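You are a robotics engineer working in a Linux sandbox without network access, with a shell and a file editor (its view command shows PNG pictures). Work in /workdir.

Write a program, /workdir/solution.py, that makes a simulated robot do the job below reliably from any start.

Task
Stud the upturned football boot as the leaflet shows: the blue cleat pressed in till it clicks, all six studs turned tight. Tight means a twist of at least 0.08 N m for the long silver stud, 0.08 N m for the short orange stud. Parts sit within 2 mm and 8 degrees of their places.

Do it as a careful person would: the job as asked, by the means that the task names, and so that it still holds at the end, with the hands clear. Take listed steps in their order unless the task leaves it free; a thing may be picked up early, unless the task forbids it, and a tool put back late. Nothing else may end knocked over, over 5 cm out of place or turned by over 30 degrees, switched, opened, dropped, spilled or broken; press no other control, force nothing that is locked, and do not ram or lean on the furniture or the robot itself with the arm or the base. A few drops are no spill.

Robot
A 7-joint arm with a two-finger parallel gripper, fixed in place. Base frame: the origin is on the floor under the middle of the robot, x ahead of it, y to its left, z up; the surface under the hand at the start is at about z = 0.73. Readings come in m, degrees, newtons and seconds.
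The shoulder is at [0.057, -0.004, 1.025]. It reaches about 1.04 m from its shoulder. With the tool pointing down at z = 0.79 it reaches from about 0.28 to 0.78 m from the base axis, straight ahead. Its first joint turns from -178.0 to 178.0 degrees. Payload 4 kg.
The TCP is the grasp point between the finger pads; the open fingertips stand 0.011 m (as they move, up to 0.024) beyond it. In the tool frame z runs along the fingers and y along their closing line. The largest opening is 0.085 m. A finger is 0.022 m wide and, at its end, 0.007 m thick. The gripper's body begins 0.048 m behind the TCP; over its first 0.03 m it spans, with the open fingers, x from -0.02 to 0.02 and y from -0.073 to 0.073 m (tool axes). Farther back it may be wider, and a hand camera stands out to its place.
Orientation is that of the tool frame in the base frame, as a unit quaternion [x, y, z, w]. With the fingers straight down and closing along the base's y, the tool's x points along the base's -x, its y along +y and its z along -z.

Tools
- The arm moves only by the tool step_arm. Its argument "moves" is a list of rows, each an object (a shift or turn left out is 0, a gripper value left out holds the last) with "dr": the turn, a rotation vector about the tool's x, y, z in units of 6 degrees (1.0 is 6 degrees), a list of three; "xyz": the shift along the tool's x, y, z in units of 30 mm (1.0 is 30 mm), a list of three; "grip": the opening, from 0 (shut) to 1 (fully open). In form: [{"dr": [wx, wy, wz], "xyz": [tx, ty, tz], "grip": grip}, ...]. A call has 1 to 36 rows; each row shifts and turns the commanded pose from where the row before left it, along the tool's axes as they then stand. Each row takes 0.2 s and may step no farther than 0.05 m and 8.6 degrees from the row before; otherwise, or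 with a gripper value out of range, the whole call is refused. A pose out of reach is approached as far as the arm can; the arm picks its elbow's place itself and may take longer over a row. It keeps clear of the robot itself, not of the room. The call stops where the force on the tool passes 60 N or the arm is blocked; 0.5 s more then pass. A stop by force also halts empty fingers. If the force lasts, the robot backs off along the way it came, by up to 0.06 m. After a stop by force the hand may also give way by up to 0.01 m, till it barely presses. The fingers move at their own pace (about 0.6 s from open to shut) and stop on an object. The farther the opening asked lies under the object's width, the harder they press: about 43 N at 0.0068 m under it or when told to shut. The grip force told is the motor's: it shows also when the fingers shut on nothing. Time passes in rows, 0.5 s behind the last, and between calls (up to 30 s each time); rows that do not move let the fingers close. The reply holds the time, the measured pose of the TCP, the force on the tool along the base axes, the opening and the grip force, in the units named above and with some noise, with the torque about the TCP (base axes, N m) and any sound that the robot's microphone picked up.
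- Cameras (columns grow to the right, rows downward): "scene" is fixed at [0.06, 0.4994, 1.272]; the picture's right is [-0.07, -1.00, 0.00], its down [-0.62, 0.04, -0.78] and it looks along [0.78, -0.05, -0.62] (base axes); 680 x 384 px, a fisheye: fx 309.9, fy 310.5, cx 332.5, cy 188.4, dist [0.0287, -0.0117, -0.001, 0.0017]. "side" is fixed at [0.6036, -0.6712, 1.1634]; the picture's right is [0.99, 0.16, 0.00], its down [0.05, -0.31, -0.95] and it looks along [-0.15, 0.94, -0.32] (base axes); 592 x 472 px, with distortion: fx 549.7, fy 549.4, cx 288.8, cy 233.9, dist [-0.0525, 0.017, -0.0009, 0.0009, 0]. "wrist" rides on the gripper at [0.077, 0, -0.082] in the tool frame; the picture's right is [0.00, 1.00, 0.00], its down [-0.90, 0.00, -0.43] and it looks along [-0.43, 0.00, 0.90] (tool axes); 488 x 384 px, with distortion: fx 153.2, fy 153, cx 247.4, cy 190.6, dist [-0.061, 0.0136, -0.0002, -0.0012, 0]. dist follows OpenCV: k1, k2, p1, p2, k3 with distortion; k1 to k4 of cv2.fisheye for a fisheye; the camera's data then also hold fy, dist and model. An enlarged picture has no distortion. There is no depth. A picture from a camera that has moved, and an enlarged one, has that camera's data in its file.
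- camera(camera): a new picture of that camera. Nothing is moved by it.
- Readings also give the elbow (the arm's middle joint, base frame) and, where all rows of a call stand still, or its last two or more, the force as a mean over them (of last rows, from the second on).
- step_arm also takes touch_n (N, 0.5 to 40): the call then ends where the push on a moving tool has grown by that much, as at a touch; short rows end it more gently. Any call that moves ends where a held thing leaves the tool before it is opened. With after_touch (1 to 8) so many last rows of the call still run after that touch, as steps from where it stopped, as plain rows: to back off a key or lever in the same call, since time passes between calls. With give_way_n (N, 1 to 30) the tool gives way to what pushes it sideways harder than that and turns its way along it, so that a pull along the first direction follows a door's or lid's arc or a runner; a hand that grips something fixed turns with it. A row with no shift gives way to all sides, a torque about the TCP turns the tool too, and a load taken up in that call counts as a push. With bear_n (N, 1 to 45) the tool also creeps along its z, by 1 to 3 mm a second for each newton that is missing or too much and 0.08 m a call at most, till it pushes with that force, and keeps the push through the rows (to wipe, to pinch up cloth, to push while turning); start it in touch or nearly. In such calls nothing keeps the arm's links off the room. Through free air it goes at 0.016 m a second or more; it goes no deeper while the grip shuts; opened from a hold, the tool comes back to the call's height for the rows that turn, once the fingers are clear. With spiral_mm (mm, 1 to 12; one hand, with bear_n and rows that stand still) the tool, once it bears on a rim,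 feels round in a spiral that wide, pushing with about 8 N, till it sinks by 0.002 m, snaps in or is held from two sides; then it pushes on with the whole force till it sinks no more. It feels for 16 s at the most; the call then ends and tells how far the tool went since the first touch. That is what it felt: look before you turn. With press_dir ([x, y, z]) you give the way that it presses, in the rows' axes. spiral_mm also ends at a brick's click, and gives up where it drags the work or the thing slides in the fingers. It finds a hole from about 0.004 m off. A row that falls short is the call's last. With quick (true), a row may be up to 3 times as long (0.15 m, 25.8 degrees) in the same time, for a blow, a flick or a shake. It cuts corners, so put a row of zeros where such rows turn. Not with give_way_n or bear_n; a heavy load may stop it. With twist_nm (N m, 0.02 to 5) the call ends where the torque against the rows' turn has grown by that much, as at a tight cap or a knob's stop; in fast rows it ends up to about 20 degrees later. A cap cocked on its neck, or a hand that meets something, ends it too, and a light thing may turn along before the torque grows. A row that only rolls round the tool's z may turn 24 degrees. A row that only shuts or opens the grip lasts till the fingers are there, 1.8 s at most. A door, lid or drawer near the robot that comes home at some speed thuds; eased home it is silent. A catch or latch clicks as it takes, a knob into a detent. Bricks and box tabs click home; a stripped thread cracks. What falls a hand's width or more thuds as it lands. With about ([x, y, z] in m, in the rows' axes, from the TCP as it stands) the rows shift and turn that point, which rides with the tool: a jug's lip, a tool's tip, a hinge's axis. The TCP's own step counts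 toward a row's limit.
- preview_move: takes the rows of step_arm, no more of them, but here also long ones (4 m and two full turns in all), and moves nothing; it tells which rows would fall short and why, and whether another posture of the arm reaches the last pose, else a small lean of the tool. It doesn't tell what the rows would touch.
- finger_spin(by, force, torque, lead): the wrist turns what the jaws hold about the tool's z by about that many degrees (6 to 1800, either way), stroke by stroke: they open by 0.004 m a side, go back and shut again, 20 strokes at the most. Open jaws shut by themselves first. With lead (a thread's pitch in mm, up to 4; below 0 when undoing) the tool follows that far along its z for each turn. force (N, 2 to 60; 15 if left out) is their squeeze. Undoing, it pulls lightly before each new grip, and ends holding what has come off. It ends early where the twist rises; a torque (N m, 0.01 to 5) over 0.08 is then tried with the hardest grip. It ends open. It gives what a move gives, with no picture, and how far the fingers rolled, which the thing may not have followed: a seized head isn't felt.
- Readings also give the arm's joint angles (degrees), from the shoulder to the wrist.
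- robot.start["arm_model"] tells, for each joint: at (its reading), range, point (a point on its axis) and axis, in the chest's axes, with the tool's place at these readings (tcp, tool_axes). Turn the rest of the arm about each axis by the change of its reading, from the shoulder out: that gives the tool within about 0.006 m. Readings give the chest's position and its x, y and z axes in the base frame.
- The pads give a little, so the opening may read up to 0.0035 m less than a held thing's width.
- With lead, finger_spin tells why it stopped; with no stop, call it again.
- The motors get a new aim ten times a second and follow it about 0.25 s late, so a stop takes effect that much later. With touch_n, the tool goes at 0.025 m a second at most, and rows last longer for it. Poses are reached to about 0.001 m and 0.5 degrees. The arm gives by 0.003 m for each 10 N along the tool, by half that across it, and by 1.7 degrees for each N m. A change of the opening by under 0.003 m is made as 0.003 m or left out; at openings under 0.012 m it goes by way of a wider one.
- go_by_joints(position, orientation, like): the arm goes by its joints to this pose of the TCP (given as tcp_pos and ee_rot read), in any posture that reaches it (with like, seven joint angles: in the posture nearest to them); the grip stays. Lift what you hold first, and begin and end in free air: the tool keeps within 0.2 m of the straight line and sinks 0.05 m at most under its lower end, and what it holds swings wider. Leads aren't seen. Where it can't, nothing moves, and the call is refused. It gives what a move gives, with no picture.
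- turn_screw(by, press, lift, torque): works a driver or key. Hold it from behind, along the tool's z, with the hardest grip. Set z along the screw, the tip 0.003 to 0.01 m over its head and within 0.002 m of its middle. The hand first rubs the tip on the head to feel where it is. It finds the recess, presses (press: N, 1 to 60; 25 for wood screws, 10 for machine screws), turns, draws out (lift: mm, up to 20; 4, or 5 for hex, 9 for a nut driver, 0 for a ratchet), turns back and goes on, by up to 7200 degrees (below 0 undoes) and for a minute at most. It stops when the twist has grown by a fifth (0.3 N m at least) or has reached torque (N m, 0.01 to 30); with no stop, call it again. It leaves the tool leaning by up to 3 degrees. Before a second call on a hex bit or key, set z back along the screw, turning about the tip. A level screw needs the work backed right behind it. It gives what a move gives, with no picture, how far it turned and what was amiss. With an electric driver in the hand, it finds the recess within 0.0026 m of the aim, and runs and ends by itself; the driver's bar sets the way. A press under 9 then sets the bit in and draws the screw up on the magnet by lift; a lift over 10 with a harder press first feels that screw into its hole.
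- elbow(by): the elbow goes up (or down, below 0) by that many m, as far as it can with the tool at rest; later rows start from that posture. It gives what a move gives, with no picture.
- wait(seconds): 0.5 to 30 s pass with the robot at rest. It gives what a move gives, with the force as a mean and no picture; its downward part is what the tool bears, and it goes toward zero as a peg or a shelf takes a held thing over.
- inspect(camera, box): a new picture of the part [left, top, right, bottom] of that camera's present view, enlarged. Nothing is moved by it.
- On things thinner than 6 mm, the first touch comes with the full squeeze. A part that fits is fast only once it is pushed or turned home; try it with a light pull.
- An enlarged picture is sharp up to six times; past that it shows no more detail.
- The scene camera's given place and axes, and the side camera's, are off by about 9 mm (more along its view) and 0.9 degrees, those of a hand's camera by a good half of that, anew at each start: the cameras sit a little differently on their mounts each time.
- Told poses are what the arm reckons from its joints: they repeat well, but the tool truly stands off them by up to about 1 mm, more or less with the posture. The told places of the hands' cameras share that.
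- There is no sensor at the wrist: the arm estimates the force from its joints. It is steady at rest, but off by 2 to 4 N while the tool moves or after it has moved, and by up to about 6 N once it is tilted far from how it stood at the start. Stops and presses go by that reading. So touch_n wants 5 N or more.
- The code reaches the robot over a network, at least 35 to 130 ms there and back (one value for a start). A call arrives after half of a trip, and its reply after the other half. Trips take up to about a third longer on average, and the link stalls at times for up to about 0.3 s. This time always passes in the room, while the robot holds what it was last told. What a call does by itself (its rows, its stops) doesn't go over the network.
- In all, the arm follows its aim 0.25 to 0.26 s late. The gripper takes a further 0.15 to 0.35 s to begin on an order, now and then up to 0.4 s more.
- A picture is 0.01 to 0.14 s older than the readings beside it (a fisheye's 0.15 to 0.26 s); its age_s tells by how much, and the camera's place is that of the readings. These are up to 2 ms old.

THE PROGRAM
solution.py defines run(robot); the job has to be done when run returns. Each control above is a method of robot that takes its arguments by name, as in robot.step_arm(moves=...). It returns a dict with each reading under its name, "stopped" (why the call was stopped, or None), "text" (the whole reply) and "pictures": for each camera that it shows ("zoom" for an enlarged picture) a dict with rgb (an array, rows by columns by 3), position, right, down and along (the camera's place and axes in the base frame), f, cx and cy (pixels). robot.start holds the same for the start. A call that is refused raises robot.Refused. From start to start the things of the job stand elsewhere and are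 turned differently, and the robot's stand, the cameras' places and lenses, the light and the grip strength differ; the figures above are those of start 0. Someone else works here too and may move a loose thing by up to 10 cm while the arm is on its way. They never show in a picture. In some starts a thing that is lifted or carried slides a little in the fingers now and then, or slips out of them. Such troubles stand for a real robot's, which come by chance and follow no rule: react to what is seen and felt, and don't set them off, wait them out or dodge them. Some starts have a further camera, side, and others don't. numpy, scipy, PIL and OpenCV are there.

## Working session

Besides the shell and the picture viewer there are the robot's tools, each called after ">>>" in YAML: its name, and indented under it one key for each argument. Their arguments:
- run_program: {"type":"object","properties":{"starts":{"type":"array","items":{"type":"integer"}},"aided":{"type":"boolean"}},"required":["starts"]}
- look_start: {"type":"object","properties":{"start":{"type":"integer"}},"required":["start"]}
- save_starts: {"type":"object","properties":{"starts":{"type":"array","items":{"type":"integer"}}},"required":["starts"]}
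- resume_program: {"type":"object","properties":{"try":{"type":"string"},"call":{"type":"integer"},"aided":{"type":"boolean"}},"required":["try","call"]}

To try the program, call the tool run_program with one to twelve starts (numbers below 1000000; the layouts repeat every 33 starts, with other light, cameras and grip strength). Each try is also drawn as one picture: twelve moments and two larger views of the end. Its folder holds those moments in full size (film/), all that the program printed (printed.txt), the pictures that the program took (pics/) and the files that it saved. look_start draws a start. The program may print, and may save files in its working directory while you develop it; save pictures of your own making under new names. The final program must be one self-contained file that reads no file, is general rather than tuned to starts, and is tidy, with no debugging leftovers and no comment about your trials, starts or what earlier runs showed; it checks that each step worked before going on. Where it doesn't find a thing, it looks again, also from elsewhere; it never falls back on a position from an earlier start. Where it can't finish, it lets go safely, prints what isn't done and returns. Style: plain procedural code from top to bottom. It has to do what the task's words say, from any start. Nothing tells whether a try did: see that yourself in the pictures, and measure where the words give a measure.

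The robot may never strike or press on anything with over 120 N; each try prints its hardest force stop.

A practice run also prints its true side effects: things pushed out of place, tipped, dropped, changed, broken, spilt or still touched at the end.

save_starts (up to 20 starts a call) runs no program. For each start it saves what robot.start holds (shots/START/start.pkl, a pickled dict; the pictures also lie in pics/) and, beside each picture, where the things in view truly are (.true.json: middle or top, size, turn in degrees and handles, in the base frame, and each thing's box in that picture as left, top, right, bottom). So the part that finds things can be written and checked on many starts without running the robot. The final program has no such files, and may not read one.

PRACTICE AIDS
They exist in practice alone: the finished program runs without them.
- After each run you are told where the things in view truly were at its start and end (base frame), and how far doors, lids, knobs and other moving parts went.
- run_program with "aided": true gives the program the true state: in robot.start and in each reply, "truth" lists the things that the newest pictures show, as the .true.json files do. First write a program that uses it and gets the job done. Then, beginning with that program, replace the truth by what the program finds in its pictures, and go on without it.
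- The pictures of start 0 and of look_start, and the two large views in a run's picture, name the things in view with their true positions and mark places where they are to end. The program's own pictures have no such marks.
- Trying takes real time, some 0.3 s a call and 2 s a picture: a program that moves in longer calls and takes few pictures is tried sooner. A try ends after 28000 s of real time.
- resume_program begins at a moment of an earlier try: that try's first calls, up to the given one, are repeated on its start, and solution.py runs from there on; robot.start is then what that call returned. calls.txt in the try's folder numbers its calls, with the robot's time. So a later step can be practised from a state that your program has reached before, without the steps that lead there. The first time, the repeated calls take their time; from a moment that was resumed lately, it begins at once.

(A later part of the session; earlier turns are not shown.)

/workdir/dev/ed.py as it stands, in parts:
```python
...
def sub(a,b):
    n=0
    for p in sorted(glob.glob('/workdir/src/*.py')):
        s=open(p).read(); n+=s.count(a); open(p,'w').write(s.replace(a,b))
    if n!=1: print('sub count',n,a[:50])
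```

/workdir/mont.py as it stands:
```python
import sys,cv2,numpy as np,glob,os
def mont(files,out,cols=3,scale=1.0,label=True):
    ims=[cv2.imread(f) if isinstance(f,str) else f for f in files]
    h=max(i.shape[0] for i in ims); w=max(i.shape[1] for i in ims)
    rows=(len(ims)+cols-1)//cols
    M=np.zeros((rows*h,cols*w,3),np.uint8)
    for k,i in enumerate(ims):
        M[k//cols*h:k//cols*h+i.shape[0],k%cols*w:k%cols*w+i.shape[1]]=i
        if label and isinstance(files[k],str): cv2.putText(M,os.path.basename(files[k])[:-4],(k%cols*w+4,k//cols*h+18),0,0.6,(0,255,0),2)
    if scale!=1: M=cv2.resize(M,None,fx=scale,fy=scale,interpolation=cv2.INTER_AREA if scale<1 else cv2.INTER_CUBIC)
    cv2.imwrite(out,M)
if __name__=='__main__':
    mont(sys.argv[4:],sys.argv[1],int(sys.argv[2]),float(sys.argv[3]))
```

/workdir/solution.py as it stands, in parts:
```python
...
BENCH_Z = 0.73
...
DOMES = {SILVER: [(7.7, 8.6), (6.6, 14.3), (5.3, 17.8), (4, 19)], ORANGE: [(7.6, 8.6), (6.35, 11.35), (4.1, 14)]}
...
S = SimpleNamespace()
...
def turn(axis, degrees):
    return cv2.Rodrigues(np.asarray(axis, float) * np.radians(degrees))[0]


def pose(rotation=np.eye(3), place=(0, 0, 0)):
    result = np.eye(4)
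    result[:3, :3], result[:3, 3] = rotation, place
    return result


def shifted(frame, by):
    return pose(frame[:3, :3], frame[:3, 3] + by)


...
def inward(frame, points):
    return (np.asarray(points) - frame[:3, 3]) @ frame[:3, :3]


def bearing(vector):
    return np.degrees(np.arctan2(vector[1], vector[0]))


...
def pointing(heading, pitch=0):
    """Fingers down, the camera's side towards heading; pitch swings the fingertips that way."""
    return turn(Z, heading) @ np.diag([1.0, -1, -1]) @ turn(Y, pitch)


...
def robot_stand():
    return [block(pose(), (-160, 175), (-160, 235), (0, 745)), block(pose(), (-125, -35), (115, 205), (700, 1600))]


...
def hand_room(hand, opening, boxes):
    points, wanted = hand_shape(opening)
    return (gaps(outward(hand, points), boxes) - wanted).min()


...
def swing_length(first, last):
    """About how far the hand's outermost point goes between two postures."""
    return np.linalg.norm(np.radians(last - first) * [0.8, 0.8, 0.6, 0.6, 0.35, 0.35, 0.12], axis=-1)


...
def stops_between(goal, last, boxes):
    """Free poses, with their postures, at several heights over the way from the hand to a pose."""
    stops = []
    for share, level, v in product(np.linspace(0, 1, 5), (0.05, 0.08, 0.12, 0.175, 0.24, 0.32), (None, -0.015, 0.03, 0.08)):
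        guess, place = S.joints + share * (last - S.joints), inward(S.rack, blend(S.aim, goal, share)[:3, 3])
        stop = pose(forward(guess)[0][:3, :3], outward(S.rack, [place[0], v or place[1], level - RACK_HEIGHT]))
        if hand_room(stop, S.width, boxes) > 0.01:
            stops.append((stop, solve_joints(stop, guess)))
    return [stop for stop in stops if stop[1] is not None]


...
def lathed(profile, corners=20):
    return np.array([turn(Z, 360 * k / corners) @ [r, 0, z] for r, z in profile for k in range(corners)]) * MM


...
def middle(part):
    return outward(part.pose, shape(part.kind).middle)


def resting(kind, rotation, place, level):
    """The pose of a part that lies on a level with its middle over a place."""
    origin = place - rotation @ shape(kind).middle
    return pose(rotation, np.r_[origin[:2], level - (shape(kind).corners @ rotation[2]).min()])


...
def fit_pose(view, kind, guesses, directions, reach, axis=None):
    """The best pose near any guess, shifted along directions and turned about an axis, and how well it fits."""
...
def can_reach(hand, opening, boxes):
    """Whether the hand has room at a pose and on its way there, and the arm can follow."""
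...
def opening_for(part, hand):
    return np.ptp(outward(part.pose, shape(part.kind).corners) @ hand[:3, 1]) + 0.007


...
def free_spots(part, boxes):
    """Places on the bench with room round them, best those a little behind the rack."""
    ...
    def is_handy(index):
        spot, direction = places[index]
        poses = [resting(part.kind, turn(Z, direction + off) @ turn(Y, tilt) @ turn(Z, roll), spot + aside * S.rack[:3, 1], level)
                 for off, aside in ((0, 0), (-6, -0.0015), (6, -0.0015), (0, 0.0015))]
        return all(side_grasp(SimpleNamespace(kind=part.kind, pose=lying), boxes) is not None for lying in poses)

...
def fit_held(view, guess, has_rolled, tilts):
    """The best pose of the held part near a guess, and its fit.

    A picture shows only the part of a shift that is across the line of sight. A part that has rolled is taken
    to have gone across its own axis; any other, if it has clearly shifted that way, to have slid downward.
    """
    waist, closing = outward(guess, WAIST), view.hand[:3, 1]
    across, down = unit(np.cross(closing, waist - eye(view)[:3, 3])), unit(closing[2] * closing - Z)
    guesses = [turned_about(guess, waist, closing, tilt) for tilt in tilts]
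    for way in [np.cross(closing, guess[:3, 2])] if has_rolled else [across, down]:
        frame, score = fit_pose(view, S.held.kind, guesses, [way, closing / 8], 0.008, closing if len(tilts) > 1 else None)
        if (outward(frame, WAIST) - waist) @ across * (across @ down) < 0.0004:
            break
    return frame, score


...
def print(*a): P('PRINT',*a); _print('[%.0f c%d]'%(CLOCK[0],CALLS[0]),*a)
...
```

```bash
cd /workdir && cp -r src /tmp/src_before_wrap && awk 'length>120 {print FILENAME":"FNR": "$0}' src/*.py; cat dev/ed.py; cat dev/mk.sh; cat dev/dbg.py; cat dev/sim.py
```

```text
src/b_arm.py:256:     for share, level, v in product(np.linspace(0, 1, 5), (0.05, 0.08, 0.12, 0.175, 0.24, 0.32), (None, -0.015, 0.03, 0.08)):
src/b_arm.py:273:     costs = swing_length(postures[:, None], postures) + 0.1 + (height + 6 * np.maximum(0.03 - v, 0)) * (S.held is not None)
src/c_eye.py:108:         goal = pose(pointing(heading, 30), S.arm.shoulder * (X + Y) + reach * turn(Z, heading) @ X + (BENCH_Z + 0.38) * Z)
src/c_eye.py:216:     S.boxes, S.leaflet, S.leaflet_shifted, S.setbacks, S.chance = robot_stand(), None, False, 0, np.random.default_rng(0)
src/d_fit.py:24:         solids = [lathed([(2.35, 0), (2.35, -5.4), (1.8, -6)]), lathed([(9.24, 0), (9.24, 8.6)], 6), lathed(DOMES[kind])]
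src/d_fit.py:117:     return (np.clip((blue - red - 0.35) / 0.2, 0, 1) * close - np.clip((limit - blue + red) / 0.15, 0, 1)).astype(np.float32)
src/d_fit.py:121:     """The blue outside a part's silhouette and the ground inside it, as a share of its area, for each of some shifts."""
src/f_plan.py:75:                 can_reach(pose(S.rack[:3, :3] @ pointing(heading), hole + 0.003 * Z), 0.03, boxes) for heading in (0, 180)):
src/f_plan.py:137:     merit = room - 0.01 * np.linalg.norm(places - middle(part), axis=1) - 0.1 * np.abs(inward(S.rack, places)[:, 1] - 0.04)
src/f_plan.py:151:     places = list(product(free_spots(part, boxes), bearing(S.rack[:3, 0]) + np.array([-80, -100, -65, -115, -45, 0, 45, 90, 135, 180])))
src/f_plan.py:157:         poses = [resting(part.kind, turn(Z, direction + off) @ turn(Y, tilt) @ turn(Z, roll), spot + aside * S.rack[:3, 1], level)
src/f_plan.py:177:         if can_reach(shifted(put, 0.004 * Z), opening_for(part, hand) + 0.008, boxes) and (index is None or is_handy(index)):
src/f_plan.py:203:                         for heading, pitch, height in product((180, 165, 195, 0, 90, 270), range(0, 71, 10), (0.003, 0.0115))
src/f_plan.py:224:             merits[heading] = min(hand_room(hand, 0.025, boxes) / 0.007 - 0.15, (0.72 - stretch) / 0.025, (158 - abs(roll)) / 15, 1)
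src/g_do.py:87:         frame, score = fit_pose(view, S.held.kind, guesses, [way, closing / 8], 0.008, closing if len(tilts) > 1 else None)
src/g_do.py:194:     """What to do next to get one of some parts: a deed, the part for it, and the hand's first and last pose; or None."""
src/g_do.py:437:     print(f"Not done, still to be fitted: {', '.join(left)}." if left else "The cleat is in and all six studs are tight.")
import re,glob
def put(name,text,after=None):
    """replace top-level function name by text (or insert after another)"""
    for p in sorted(glob.glob('/workdir/src/*.py')):
        s=open(p).read()
        m=re.search(r'^(@lru_cache\n)?def %s\(.*?(?=\n\n\n|\Z)'%(after or name),s,re.S|re.M)
        if m:
            end='\n' if m.end()==len(s) else ''
            new=(m.group(0).rstrip('\n')+'\n\n\n' if after else '')+text.strip('\n')+end
            s=s[:m.start()]+new+s[m.end():] if text.strip() else s[:m.start()]+s[m.end()+3:]
            open(p,'w').write(s); return
    raise SystemExit('no '+name)
def sub(a,b):
    n=0
    for p in sorted(glob.glob('/workdir/src/*.py')):
        s=open(p).read(); n+=s.count(a); open(p,'w').write(s.replace(a,b))
    if n!=1: print('sub count',n,a[:50])
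#!/bin/sh
cd /workdir; cat src/*.py dev/dbg.py > solution.py; printf '%s\n' "$@" >> solution.py; python3 -m pyflakes solution.py 2>/dev/null | head; python3 -c "import ast;ast.parse(open('solution.py').read())"

import pickle, time, traceback
np.set_printoptions(precision=2,suppress=True,linewidth=220)
LOG=[]; T0=time.time(); CLOCK=[0]; CALLS=[0]; TRUTH=[[]]; OUT=open('trace.txt','w'); TURNS=[]
def P(*a): _print('[%4.0f|%4.0f|c%d|v%d]'%(time.time()-T0,CLOCK[0],CALLS[0],len(LOG)-1),*a,file=OUT,flush=True)
_print=print
def print(*a): P('PRINT',*a); _print('[%.0f c%d]'%(CLOCK[0],CALLS[0]),*a)
def wrap(name,after,before=None):
    f=globals()[name]
    def g(*a,**k):
        if before: before(*a,**k)
        r=f(*a,**k); after(r,*a,**k); return r
    globals()[name]=g
class Counted:
    def __init__(s,r): s.r=r; s.start=r.start; s.Refused=r.Refused
    def __getattr__(s,n):
        def g(**k):
            CALLS[0]+=1
            try: r=getattr(s.r,n)(**k)
            except s.Refused as e: P('REFUSED',n,e); raise
            if n in('inspect','camera') and 'truth' in r: TRUTH[0]=r['truth']
            return r
        return g
def _enl(v,*a):
    v.id=len(LOG); LOG.append(dict(vars(v),rgb=cv2.imencode('.jpg',v.rgb.astype(np.uint8),[1,96])[1].tobytes(),t=CLOCK[0],truth=TRUTH[0],call=CALLS[0]))
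wrap('enlarge',_enl)
def extra(r):
    return ' | '.join(l for l in r['text'].split('\n') if not l.startswith(('time_s','tcp_pos','ee_rot','wrist_','width','finger_f','joint','elbow','chest','mean force','stops so far')))
def _note(r,*a):
    CLOCK[0]=r['time_s']; S.last=(r['wrist_force'],r['wrist_torque'])
    if extra(r) and CALLS[0]: P('   >',extra(r)[:260],'F',r['wrist_force'])
wrap('note',_note)
def desc(p): return p and '%s(%.1f,%.1f,%.1f)t%db%d/%.2f'%(p.kind.split()[1][0],*inward(S.rack,middle(p))/MM,angle(p.pose[:3,2],Z),wrapped(bearing(p.pose[:3,2])-bearing(S.rack[:3,0])),getattr(p,'score',0))
def hp(h): return h is not None and (round(wrapped(heading_of(h)-bearing(S.rack[:3,0]))),round(np.degrees(np.arctan2(h[2,0],-h[2,2]))),round(np.degrees(np.arcsin(h[2,1]))))
def true_near(p):
    T=[t for t in TRUTH[0] if 'stud' in t['name'] or 'cleat' in t['name']]
    t=min(T,key=lambda t:np.linalg.norm(t['centre']-p),default=None)
    return t if t and np.linalg.norm(t['centre']-p)<.03 else None
def DEBUG_HELD(view,before,square,frame,score,slid,better):
    k=S.held.kind; m=shape(k).middle; I=np.linalg.inv(view.hand); t=true_near(outward(frame,m))
    d=lambda F:'%s a%.0f'%(outward(F,m)/MM,np.degrees(np.arctan2(F[0,2],-F[2,2])))
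    LOG[-1].update(tag='held',kind=k,before=before,square=square)
    P('held w%.1f'%(S.width/MM),'prior',d(square),'fit',d(I@frame),'%.2f'%score,'free',d(I@slid),'%.2f'%better,'TRUE',t and (inward(view.hand,t['centre'])/MM,t['tilt'],round(angle(frame[:3,2],Z))))
def DEBUG_TURN(turned,axis,flats):
    TURNS.append((len(S.fitted),turned,axis,flats,S.width,S.squeeze,S.hand,S.last,CLOCK[0]))
HF=[]
def _fh(r,view,guess,rolled,tilts):
    HF.append(r)
    if len(tilts)>1: DEBUG_HELD(view,S.held.pose,np.linalg.inv(S.hand)@guess,*HF[-2],*r)
wrap('fit_held',_fh)
wrap('roll',lambda r,axis,hold,a,b:DEBUG_TURN((a,b),axis,.016))
wrap('standing_part',lambda r,k,w:P('standing',r and round(bearing(r.pose[:3,0])%60),true_near(w.seat)))
wrap('press_cleat',lambda r,w:P('pressed',S.clicked))
wrap('come_over_socket',lambda r,w:P('sole miss',(r[:3,3]-w.seat)/MM))
def _ident(r,view,spot,kind):
    t=true_near(spot); LOG[view.id].update(tag='part',kind=kind,spot=spot,found=r)
    P('identify',kind.split()[1],(inward(S.rack,spot)/MM).round(),desc(r),'TRUE',t and (t['name'].split()[1],r and (middle(r)-t['centre'])/MM,t['tilt']))
wrap('identify',_ident)
wrap('measure_bench',lambda r:P('bench',S.mount_error[:3,3]/MM,turn_between(pose(),S.mount_error),round(S.focal_error,4),'rack',S.rack[:3,3]/MM,round(bearing(S.rack[:3,0]),2),'boot',inward(S.rack,S.boot[:3,3])/MM,round(bearing(S.boot[:3,0]),2)))
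wrap('fit_mount',lambda r,*a:P('fit',r))
wrap('find_leaflet',lambda r:P('leaflet',S.leaflet is not None and inward(S.rack,S.leaflet[:3,3])/MM))
wrap('travel',lambda r,g:r or P('NO WAY',hp(g)))
wrap('survey',lambda r,k:P('survey',*map(desc,S.parts)))
wrap('plan_work',lambda r,*a:P('work',r))
wrap('next_move',lambda r,*a:P('NO MOVE') if r is None else P('move',r[0],desc(r[1]),hp(r[2]),hp(r[3]),r[3] is not None and inward(S.rack,r[3][:3,3])/MM))
wrap('pick',lambda r,*a:P('pick',r,'w%.1f'%(S.width/MM)))
wrap('settle',lambda r,g,*a:np.linalg.norm((S.hand-g)[:2,3])>.0006 and P('settle miss',(S.hand-g)[:3,3]/MM))
wrap('touch_down',lambda r,p:P('touch %.2f'%(r/MM),'off',((S.hand@S.held.pose)-p)[:2,3]/MM,hp(S.hand)))
wrap('feel_in',lambda r,p:P('in %.2f'%(held_height(p)/MM),'off',((S.hand@S.held.pose)-p)[:2,3]/MM))
wrap('run_down',lambda r,s,w:P('ran',round(r),'total',round(w.turned)))
def dump():
    pickle.dump(dict(views=LOG,turns=TURNS,S={k:v for k,v in vars(S).items() if k not in('robot','hand_shapes')}),open('log.pkl','wb'))
_run=run
def run(robot):
    try: _run(Counted(robot))
    except Exception: P(traceback.format_exc()); _print('CRASH',traceback.format_exc()[-300:])
    finally: P('END'); _print('end t=%.0f real=%.0f calls=%d views=%d fitted=%d'%(CLOCK[0],time.time()-T0,CALLS[0],len(LOG),len(S.fitted))); dump()
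import copy
SNAPS={}
def snap(name):
    def before(*a,**k): SNAPS[(name,CALLS[0])]=copy.deepcopy(({k:v for k,v in vars(S).items() if k not in('robot','hand_shapes','lens')},a)); P('@',name)
    wrap(name,lambda *a,**k:None,before)
for _n in ('survey','come_to','rake','shift_leaflet','stand_in_rack','fit_part','set_in','press_cleat','screw_stud'):
    if _n in globals(): snap(_n)
def dump():
    pickle.dump(dict(views=LOG,turns=TURNS,snaps=SNAPS,S={k:v for k,v in vars(S).items() if k not in('robot','hand_shapes')}),open('log.pkl','wb'))
def restore(robot,run,name=None,call=None):
    L=pickle.load(open(f'/workdir/runs/{run}/log.pkl','rb')); vars(S).update(L['S']); a=None
    if name: st,a=L['snaps'][(name,call)]; vars(S).update(st); CALLS[0]=call
    S.robot,S.hand_shapes=robot,{}; note(robot.start)
    if not name: S.aim=S.hand
    return a
def short(full=lambda work:False):
    global screw_stud
    whole=screw_stud
    def screw_stud(kind,work):
        if full(work): return whole(kind,work)
        stud=standing_part(kind,work); expect(stud is not None,'did not stay in socket'); return stud
exec(open('/workdir/dev/off.py').read())
import time,collections
RK=pickle.load(open('/workdir/dev/racks.pkl','rb'))
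KIND=lambda n: CLEAT if 'cleat' in n else SILVER if 'silver' in n else ORANGE
def swing(goal,first,j): S.aim=S.hand=goal; S.joints=j; return {'stopped':None}
def go(goal):
    j=solve_joints(goal,S.joints); expect(j is not None,'IK slide'); S.aim=S.hand=goal; S.joints=j
def rest(): pass
def grip(w): S.width=w
def slide(g,*a,**k): go(g)
def come_down(g): go(g)
def find_leaflet(): S.leaflet=pose(turn(Z,-3)@S.leaflet[:3,:3],outward(S.leaflet,[-.027,0,0])); S.boxes=furniture()
def setup(s,rnd=None):
    st=pickle.load(open(f'/workdir/shots/{s}/start.pkl','rb')); set_up(SimpleNamespace(start=st,Refused=KeyError))
    S.rack=RK[s]; S.boot=S.rack@pose(place=[0,.158,.117]); T=things(s)
    L=[t for t in T if 'leaf' in t['name']]
    F=pose(turn(Z,L[0]['yaw']),np.r_[L[0]['centre'][:2],.73]) if L else S.rack@pose(place=[-.38,.13,-.016])
    S.leaflet=F@pose(turn(X,-29),[.21,-.0965,.002]) if L else RK[100+s]; S.boxes=furniture()
    for t in T:
        if 'stud' in t['name'] or 'cleat' in t['name']:
            k=KIND(t['name']); c=np.array(t['centre']); tilt=t['tilt']; yaw=t['yaw']-(90 if k==CLEAT else 0)
            if rnd is not None:
                while True:
                    c=outward(S.rack,[rnd.uniform(-.21,.21),rnd.uniform(-.05,.1),0]); yaw=rnd.uniform(0,360)
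                    tilt,roll,_=RESTS[k][rnd.choice(4,p=[.85,.07,.05,.03])]
                    F=resting(k,turn(Z,yaw)@turn(Y,tilt)@turn(Z,roll),c,.73)
                    if gaps(outward(F,shape(k).corners),S.boxes[1:]).min()>0 and all(np.linalg.norm(middle(p)-c)>.03 for p in S.parts) and np.hypot(*c[:2])<.8: break
            elif tilt==0: F=pose(turn(Z,yaw),min(rack_holes(k),key=lambda h:np.linalg.norm(h-c)))
            else: F=resting(k,turn(Z,yaw)@turn(Y,90 if abs(tilt-90)<5 else tilt)@turn(Z,RESTS[k][0][1]),c,.73)
            S.parts.append(SimpleNamespace(kind=k,pose=F))
    g=viewpoint(outward(S.rack,[0,.07,0]),bearing(S.rack[:3,0])+90,25,.38,5); swing(g,None,posture(g)); S.width=.03
def desc(p): return '%s(%d,%d)t%db%d'%(p.kind.split()[1][0],*inward(S.rack,middle(p))[:2]/MM,angle(p.pose[:3,2],Z),wrapped(bearing(p.pose[:3,2])-bearing(S.rack[:3,0])))
def hp(h): return (round(wrapped(heading_of(h)-bearing(S.rack[:3,0]))),round(np.degrees(np.arcsin(h[2,0]))),round(np.degrees(np.arcsin(h[2,1]))))
def sim(s,rnd=None):
    setup(s,rnd); log=''; t0=time.time()
    try:
      for kind,target in JOBS:
        for st in [(0, 0.03, 0), (-0.14, 0.03, 0), (0.16, 0.03, 0)][:3 if kind==CLEAT else 1]:
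            if not watch(outward(S.rack,st),.27): log+='[nowatch %s]'%st[0]
        work=plan_work(kind,outward(S.boot,target)) or shift_leaflet() and plan_work(kind,outward(S.boot,target)); expect(work,'no work')
        for n in range(5):
            parts=[p for p in S.parts if p.kind==kind]; part=parts[0]
            move=next_move(parts,work) or shift_leaflet() and next_move(parts,work); expect(move,'no move'); deed,part,hand,put=move; S.width=opening_for(part,hand); d=desc(part)
            if deed=='rake':
                S.width=RAKE_OPENING; expect(travel(backed_off(hand)),'way to rake'); go(hand); go(put); go(backed_off(put)); part.pose=shifted(part.pose,(put-hand)[:3,3]/1.1); log+='R'+d+str(hp(hand))+desc(part); continue
            expect(travel(backed_off(hand)),'way to part'); go(hand)
            S.parts=[p for p in S.parts if p is not part]; S.held=SimpleNamespace(kind=part.kind,pose=np.linalg.inv(hand)@part.pose); S.width-=.007
            go(backed_off(hand))
            if put is not None:
                expect(travel(backed_off(put)),'way to put'); F=put@S.held.pose; log+='L' if part.kind==kind else 'N'
                tilt=angle(F[:3,2],Z)
                if 70<tilt<110: F=resting(part.kind,turn(Z,bearing(F[:3,2]))@turn(Y,90)@turn(Z,RESTS[part.kind][0][1]),outward(F,shape(part.kind).middle),.73)
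            elif is_upright(part): break
            else:
                F=rack_place(kind,S.held.pose,S.width+.005,obstacles())
                if F is None and kind==CLEAT: log+='D'; break
                expect(F is not None,'rack place')
                expect(travel(holding_at(F,.026)),'way to rack'); go(holding_at(F,.002)); go(backed_off(S.hand)); log+='S'
            S.parts.insert(0,SimpleNamespace(kind=part.kind,pose=F)); S.held=None
        else: raise RuntimeError('loop')
        sock=outward(S.boot,target)
        place=pose(S.boot[:3,:3]@turn(Z,work.heading-heading_of(np.linalg.inv(S.held.pose))),sock); log+='/%d%s'%(work.lean,'\''*(work.stroke==60))
        if kind==CLEAT: place=slot_place(kind,S.held.pose,S.width+.005,obstacles()); expect(place is not None,'slot')
        expect(travel(holding_at(place,.026) if kind==CLEAT else withdrawn(holding_at(place),.028)),'way to boot'); go(holding_at(place)); go(backed_off(S.hand)); S.held=None; S.width=.025
        expect(travel(withdrawn(pose(S.boot[:3,:3],sock)@top_hold(work.heading-work.stroke/2,work.lean),.035)),'way over')
        S.fitted.append(SimpleNamespace(kind=kind,pose=place)); log+=' '
    except RuntimeError as e: log+=' FAIL %s %s'%(e,desc(part)+' want '+' '.join(map(desc,parts)))
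    return '%d %s %.0fs'%(s,log+' SHIFTED'*S.leaflet_shifted,time.time()-t0)
def job(a): return sim(a%33,np.random.default_rng(a) if a>=33 else None)
if __name__=='__main__':
    from multiprocessing import Pool
    cv2.setNumThreads(1)
    for r in Pool(2).imap_unordered(job,eval(sys.argv[1])): print(r,flush=True)
```

```bash
cd /workdir && cat > /tmp/e.py <<'EOF'
exec(open('/workdir/dev/ed.py').read())
sub('''    stops = []
    for share, level, v in product(np.linspace(0, 1, 5), (0.05, 0.08, 0.12, 0.175, 0.24, 0.32), (None, -0.015, 0.03, 0.08)):
''','''    stops, levels = [], (0.05, 0.08, 0.12, 0.175, 0.24, 0.32)
    for share, level, v in product(np.linspace(0, 1, 5), levels, (None, -0.015, 0.03, 0.08)):
''')
sub('''    costs = swing_length(postures[:, None], postures) + 0.1 + (height + 6 * np.maximum(0.03 - v, 0)) * (S.held is not None)
''','''    risk = (height + 6 * np.maximum(0.03 - v, 0)) * (S.held is not None)
    costs = swing_length(postures[:, None], postures) + 0.1 + risk
''')
sub('''        goal = pose(pointing(heading, 30), S.arm.shoulder * (X + Y) + reach * turn(Z, heading) @ X + (BENCH_Z + 0.38) * Z)
''','''        place = S.arm.shoulder * (X + Y) + reach * turn(Z, heading) @ X + (BENCH_Z + 0.38) * Z
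        goal = pose(pointing(heading, 30), place)
''')
sub('''    S.boxes, S.leaflet, S.leaflet_shifted, S.setbacks, S.chance = robot_stand(), None, False, 0, np.random.default_rng(0)
''','''    S.boxes, S.leaflet, S.leaflet_shifted = robot_stand(), None, False
    S.setbacks, S.chance = 0, np.random.default_rng(0)
''')
sub('''        solids = [lathed([(2.35, 0), (2.35, -5.4), (1.8, -6)]), lathed([(9.24, 0), (9.24, 8.6)], 6), lathed(DOMES[kind])]
''','''        thread, hexagon = lathed([(2.35, 0), (2.35, -5.4), (1.8, -6)]), lathed([(9.24, 0), (9.24, 8.6)], 6)
        solids = [thread, hexagon, lathed(DOMES[kind])]
''')
sub('''    return (np.clip((blue - red - 0.35) / 0.2, 0, 1) * close - np.clip((limit - blue + red) / 0.15, 0, 1)).astype(np.float32)
''','''    ground = np.clip((limit - blue + red) / 0.15, 0, 1)
    return (np.clip((blue - red - 0.35) / 0.2, 0, 1) * close - ground).astype(np.float32)
''')
sub('''as a share of its area, for each of some shifts."""''','''as a share of its area, for each shift."""''')
sub('''                can_reach(pose(S.rack[:3, :3] @ pointing(heading), hole + 0.003 * Z), 0.03, boxes) for heading in (0, 180)):
''','''                can_reach(pose(S.rack[:3, :3] @ pointing(heading), hole + 0.003 * Z), 0.03, boxes)
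                for heading in (0, 180)):
''')
sub('''    merit = room - 0.01 * np.linalg.norm(places - middle(part), axis=1) - 0.1 * np.abs(inward(S.rack, places)[:, 1] - 0.04)
''','''    distance = np.linalg.norm(places - middle(part), axis=1)
    merit = room - 0.01 * distance - 0.1 * np.abs(inward(S.rack, places)[:, 1] - 0.04)
''')
sub('''    places = list(product(free_spots(part, boxes), bearing(S.rack[:3, 0]) + np.array([-80, -100, -65, -115, -45, 0, 45, 90, 135, 180])))
''','''    directions = bearing(S.rack[:3, 0]) + np.array([-80, -100, -65, -115, -45, 0, 45, 90, 135, 180])
    places = list(product(free_spots(part, boxes), directions))
''')
sub('''        poses = [resting(part.kind, turn(Z, direction + off) @ turn(Y, tilt) @ turn(Z, roll), spot + aside * S.rack[:3, 1], level)
''','''        rotation = turn(Y, tilt) @ turn(Z, roll)
        poses = [resting(part.kind, turn(Z, direction + off) @ rotation, spot + aside * S.rack[:3, 1], level)
''')
sub('''        if can_reach(shifted(put, 0.004 * Z), opening_for(part, hand) + 0.008, boxes) and (index is None or is_handy(index)):
''','''        opening = opening_for(part, hand) + 0.008
        if can_reach(shifted(put, 0.004 * Z), opening, boxes) and (index is None or is_handy(index)):
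''')
sub('''                        for heading, pitch, height in product((180, 165, 195, 0, 90, 270), range(0, 71, 10), (0.003, 0.0115))
                        if height < np.ptp(corners[:, 2]) - 0.003]
''','''                        for heading, pitch in product((180, 165, 195, 0, 90, 270), range(0, 71, 10))
                        for height in (0.003, 0.0115) if height < np.ptp(corners[:, 2]) - 0.003]
''')
sub('''            merits[heading] = min(hand_room(hand, 0.025, boxes) / 0.007 - 0.15, (0.72 - stretch) / 0.025, (158 - abs(roll)) / 15, 1)
''','''            room = hand_room(hand, 0.025, boxes)
            merits[heading] = min(room / 0.007 - 0.15, (0.72 - stretch) / 0.025, (158 - abs(roll)) / 15, 1)
''')
sub('''    for way in [np.cross(closing, guess[:3, 2])] if has_rolled else [across, down]:
        frame, score = fit_pose(view, S.held.kind, guesses, [way, closing / 8], 0.008, closing if len(tilts) > 1 else None)
''','''    axis = closing if len(tilts) > 1 else None
    for way in [np.cross(closing, guess[:3, 2])] if has_rolled else [across, down]:
        frame, score = fit_pose(view, S.held.kind, guesses, [way, closing / 8], 0.008, axis)
''')
sub('''"""What to do next to get one of some parts: a deed, the part for it, and the hand's first and last pose; or None."""''','''"""What to do next to get one of some parts: a deed, its part, and the hand's first and last pose; or None."""''')
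sub('''    print(f"Not done, still to be fitted: {', '.join(left)}." if left else "The cleat is in and all six studs are tight.")''','''    print(f"Not done, still to be fitted: {', '.join(left)}." if left else "The cleat is in and the studs are tight.")''')
EOF
python3 /tmp/e.py; awk 'length>120 {print FILENAME":"FNR}' src/*.py; cat src/*.py > solution.py; python3 - <<'EOF'
import ast,builtins,symtable
src=open('/workdir/solution.py').read()
ast.parse(src)
g={}
exec(compile(src,'s','exec'),g)
# undefined globals and unused definitions
used=set()
def walk(t):
    for s in t.get_symbols():
        if s.is_global() and s.is_referenced():
            used.add(s.get_name())
            if s.get_name() not in g and not hasattr(builtins,s.get_name()): print('UNDEF',t.get_name(),s.get_name())
        if t.get_type()=='function' and s.is_local() and not s.is_referenced() and s.get_name() not in('_','.0'):
            if not any(s.get_name() in c.get_identifiers() for c in t.get_children()): print('unused local',t.get_name(),s.get_name())
    for c in t.get_children(): walk(c)
walk(symtable.symtable(src,'s','exec'))
print('unused',[k for k in g if k not in used and not k.startswith('__')])
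EOF
cat dev/off.py; (time OMP_NUM_THREADS=1 python3 dev/sim.py "[1,2,5,9]") 2>&1 | tail
```

```text
UNDEF top k
unused local posture roll
unused local lattice pitch
unused local hand_shape ring
unused local arm_room points
unused local obstacles but
unused local misses frames
unused local lathed corners
unused local visible_edges sight
unused local fit_pose turns
unused local identify rests
unused local way_out straight
unused local slot_place kind
unused local is_handy spot
unused local is_handy direction
unused local is_handy rotation
unused local come_over_slot view
unused local find_mouth radius
unused local find_mouth first
unused local roll axis
unused ['run']
import sys,pickle,json,glob,os
sys.path.insert(0,'/workdir')
for f in sorted(glob.glob('/workdir/src/*.py')): exec(compile(open(f).read(),f,'exec'))
from mont import mont
np.set_printoptions(precision=2,suppress=True,linewidth=200)
def load(run):
    L=pickle.load(open(f'/workdir/runs/{run}/log.pkl','rb'))
    vars(S).clear(); vars(S).update(L['S']); S.hand_shapes={}
    V=[]
    for v in L['views']:
        v=dict(v)
        if isinstance(v['rgb'],bytes): v['rgb']=cv2.imdecode(np.frombuffer(v['rgb'],np.uint8),1)
        v['rgb']=v['rgb'].astype(np.float32); V.append(SimpleNamespace(**v))
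    return V
def bgr(v): return np.ascontiguousarray(np.clip(getattr(v,'rgb',v),0,255).astype(np.uint8)[...,::-1])
def things(s):
    T={}
    for f in glob.glob(f'/workdir/shots/{s}/pics/*.true.json'):
        for t in json.load(open(f))['things']: T[(t['name'],tuple(t['centre']))]=t
    return list(T.values())
def wide(pic,scale=1.0):
    K=np.array([[pic['f'],0,pic['cx']],[0,pic.get('fy',pic['f']),pic['cy']],[0,0,1]])
    K2=K.copy(); K2[1,1]=K2[0,0]; K2[:2]*=scale
    h,w=pic['rgb'].shape[:2]; size=(int(w*scale),int(h*scale)); d=np.array(pic.get('dist',np.zeros(5)),float)
    m=(cv2.fisheye if len(d)==4 else cv2).initUndistortRectifyMap(K,d,np.eye(3),K2,size,cv2.CV_32FC1)
    return SimpleNamespace(rgb=cv2.remap(pic['rgb'],*m,1).astype(np.float32),told=told_frame(pic),f=K2[0,0],centre=K2[:2,2])
def poly(im,v,pts,col=(0,255,0),closed=True,s=1):
    cv2.polylines(im,[np.round(((project(v,pts)+.5)*s-.5)*16).astype(np.int32)],closed,col,1,cv2.LINE_AA,4)
1 S/0 S/0' S/0 S/0' S/0 LS/0' LS/0  41s
2 S/10 LS/0' LS/0 /25' LS/0 LS/20' LS/10'  58s
9 S/0 S/0' S/0 S/0' S/0 LS/0' LS/0  46s
5 LLS/10 LS/30' LS/0 S/25' LS/0 LS/20' LS/10'  69s

real	1m51.173s
user	3m34.101s
sys	0m0.085s
```

>>> run_program:
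  starts: [100,101,102,103]

```text
start 100: the program ran to its end; ended at 2372 s after 2034 calls; force stops 0; side effects: none; picture: runs/046_start100/film.png
truly, at the start (base frame, m): blue centre cleat middle [0.664, -0.043, 0.736], turned -74.0 degrees; long silver stud middle [0.281, 0.218, 0.738], turned -111.0 degrees; long silver stud middle [0.33, 0.185, 0.738], turned -166.0 degrees; short orange stud middle [0.471, 0.175, 0.738], turned 99.0 degrees; short orange stud middle [0.601, -0.073, 0.738], turned -20.0 degrees; short orange stud middle [0.364, 0.117, 0.738], turned 151.0 degrees; short orange stud middle [0.599, 0.031, 0.738], turned -13.0 degrees; boot leaflet middle [0.309, 0.465, 0.863], turned -44.0 degrees
truly, at the end (base frame, m): blue centre cleat middle [0.62, 0.149, 0.866], turned 135.0 degrees; long silver stud middle [0.499, 0.241, 0.87], turned -74.0 degrees; long silver stud middle [0.53, 0.272, 0.87], turned -115.0 degrees; short orange stud middle [0.66, 0.14, 0.867], turned -115.0 degrees; short orange stud middle [0.579, 0.152, 0.867], turned -135.0 degrees; short orange stud middle [0.62, 0.193, 0.867], turned -125.0 degrees; short orange stud middle [0.627, 0.106, 0.867], turned -135.0 degrees; black heel tip middle [0.701, -0.091, 0.745], turned 45.0 degrees; black heel tip middle [0.747, -0.045, 0.745], turned 45.0 degrees
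Setback: the blue cleat is not where it was seen.
The cleat is in and the studs are tight.

start 101: the program ran to its end; ended at 2841 s after 2081 calls; force stops 0; side effects: none; picture: runs/046_start101/film.png
truly, at the start (base frame, m): blue centre cleat middle [0.527, -0.543, 0.736], turned 95.0 degrees; long silver stud middle [0.459, -0.26, 0.738], turned -129.0 degrees; long silver stud middle [0.529, -0.186, 0.738], turned -59.0 degrees; short orange stud middle [0.526, -0.391, 0.738], turned 8.0 degrees; short orange stud middle [0.487, -0.37, 0.75], turned 99.0 degrees; short orange stud middle [0.552, -0.439, 0.738], turned -55.0 degrees; short orange stud middle [0.577, -0.257, 0.738], turned 56.0 degrees; boot leaflet middle [0.553, 0.067, 0.863], turned -94.0 degrees
truly, at the end (base frame, m): blue centre cleat middle [0.644, -0.383, 0.866], turned 90.0 degrees; long silver stud middle [0.624, -0.232, 0.87], turned -180.0 degrees; long silver stud middle [0.667, -0.232, 0.87], turned -160.0 degrees; short orange stud middle [0.665, -0.418, 0.867], turned -170.0 degrees; short orange stud middle [0.675, -0.351, 0.867], turned 120.0 degrees; short orange stud middle [0.617, -0.351, 0.867], turned 180.0 degrees; short orange stud middle [0.618, -0.418, 0.867], turned 0.0 degrees; black heel tip middle [0.531, -0.61, 0.745], turned 0.0 degrees; black heel tip middle [0.597, -0.61, 0.745], turned 0.0 degrees
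The cleat is in and the studs are tight.

start 102: the program ran to its end; ended at 2358 s after 2019 calls; force stops 0; side effects: none; picture: runs/046_start102/film.png
truly, at the start (base frame, m): blue centre cleat middle [0.583, 0.012, 0.736], turned -64.0 degrees; long silver stud middle [0.545, 0.053, 0.738], turned -147.0 degrees; long silver stud middle [0.708, -0.058, 0.738], turned 70.0 degrees; short orange stud middle [0.379, 0.108, 0.738], turned 64.0 degrees; short orange stud middle [0.726, -0.089, 0.738], turned -19.0 degrees; short orange stud middle [0.514, -0.042, 0.738], turned -71.0 degrees; short orange stud middle [0.466, 0.025, 0.738], turned -57.0 degrees
truly, at the end (base frame, m): blue centre cleat middle [0.691, 0.078, 0.866], turned 134.0 degrees; long silver stud middle [0.57, 0.17, 0.87], turned -135.0 degrees; long silver stud middle [0.6, 0.201, 0.87], turned -145.0 degrees; short orange stud middle [0.69, 0.122, 0.867], turned -125.0 degrees; short orange stud middle [0.697, 0.036, 0.867], turned -135.0 degrees; short orange stud middle [0.649, 0.081, 0.867], turned -75.0 degrees; short orange stud middle [0.731, 0.069, 0.867], turned -175.0 degrees; black heel tip middle [0.771, -0.162, 0.745], turned 45.0 degrees; black heel tip middle [0.818, -0.115, 0.745], turned 45.0 degrees
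The cleat is in and the studs are tight.

start 103: the program ran to its end; ended at 2376 s after 1988 calls; force stops 0; side effects: none; picture: runs/046_start103/film.png
truly, at the start (base frame, m): blue centre cleat middle [0.452, 0.029, 0.736], turned -115.0 degrees; long silver stud middle [0.543, 0.113, 0.738], turned -94.0 degrees; long silver stud middle [0.688, -0.085, 0.738], turned 124.0 degrees; short orange stud middle [0.401, 0.19, 0.738], turned -51.0 degrees; short orange stud middle [0.477, 0.137, 0.738], turned 169.0 degrees; short orange stud middle [0.583, 0.071, 0.738], turned 134.0 degrees; short orange stud middle [0.608, 0.004, 0.739], turned 74.0 degrees; boot leaflet middle [0.38, 0.384, 0.863], turned -45.0 degrees
truly, at the end (base frame, m): blue centre cleat middle [0.691, 0.078, 0.866], turned 135.0 degrees; long silver stud middle [0.6, 0.201, 0.87], turned -175.0 degrees; long silver stud middle [0.57, 0.17, 0.87], turned -135.0 degrees; short orange stud middle [0.69, 0.122, 0.867], turned -128.0 degrees; short orange stud middle [0.649, 0.081, 0.867], turned -135.0 degrees; short orange stud middle [0.731, 0.069, 0.867], turned -175.0 degrees; short orange stud middle [0.697, 0.036, 0.867], turned 45.0 degrees; black heel tip middle [0.771, -0.162, 0.745], turned 45.0 degrees
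The cleat is in and the studs are tight.
```

View /workdir/runs/046_start100/film.png

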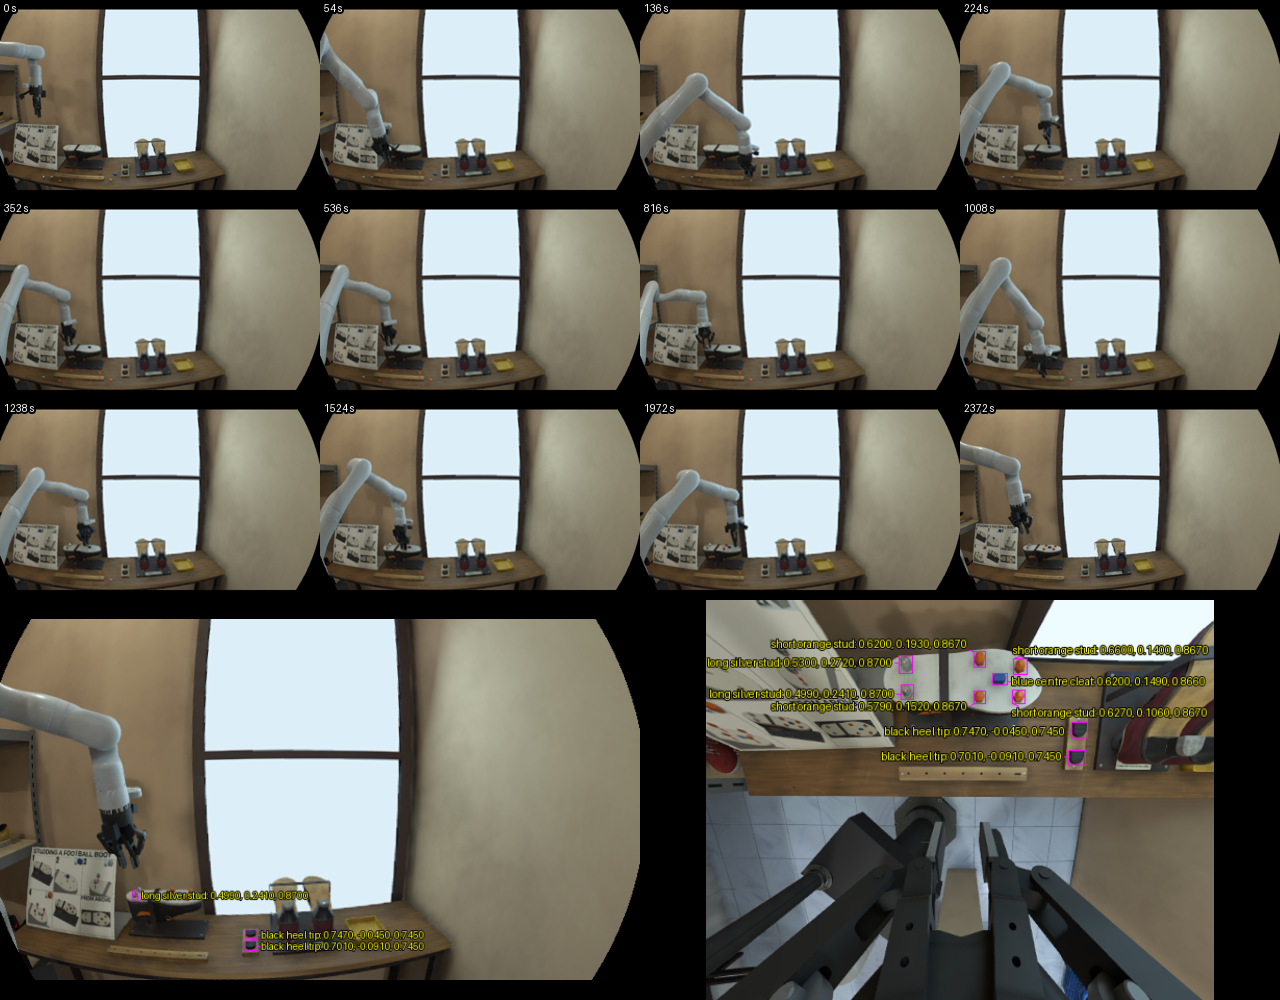

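```bash
cd /workdir && cp solution.py /workdir/dev/final_v1.txt && ls runs/046_start100 && du -sh runs/046_start100 && df -h /workdir | tail -1 && tail -5 runs/046_start100/calls.txt
```

```text
calls.txt
film
film.png
pics
printed.txt
solution.py
54M	runs/046_start100
/dev/vda        252G  2.6G   79G   4% /
2030 2364.1 s step_arm
2031 2365.3 s step_arm
2032 2367.4 s step_arm
2033 2371.4 s go_by_joints
2034 2372.1 s step_arm
```

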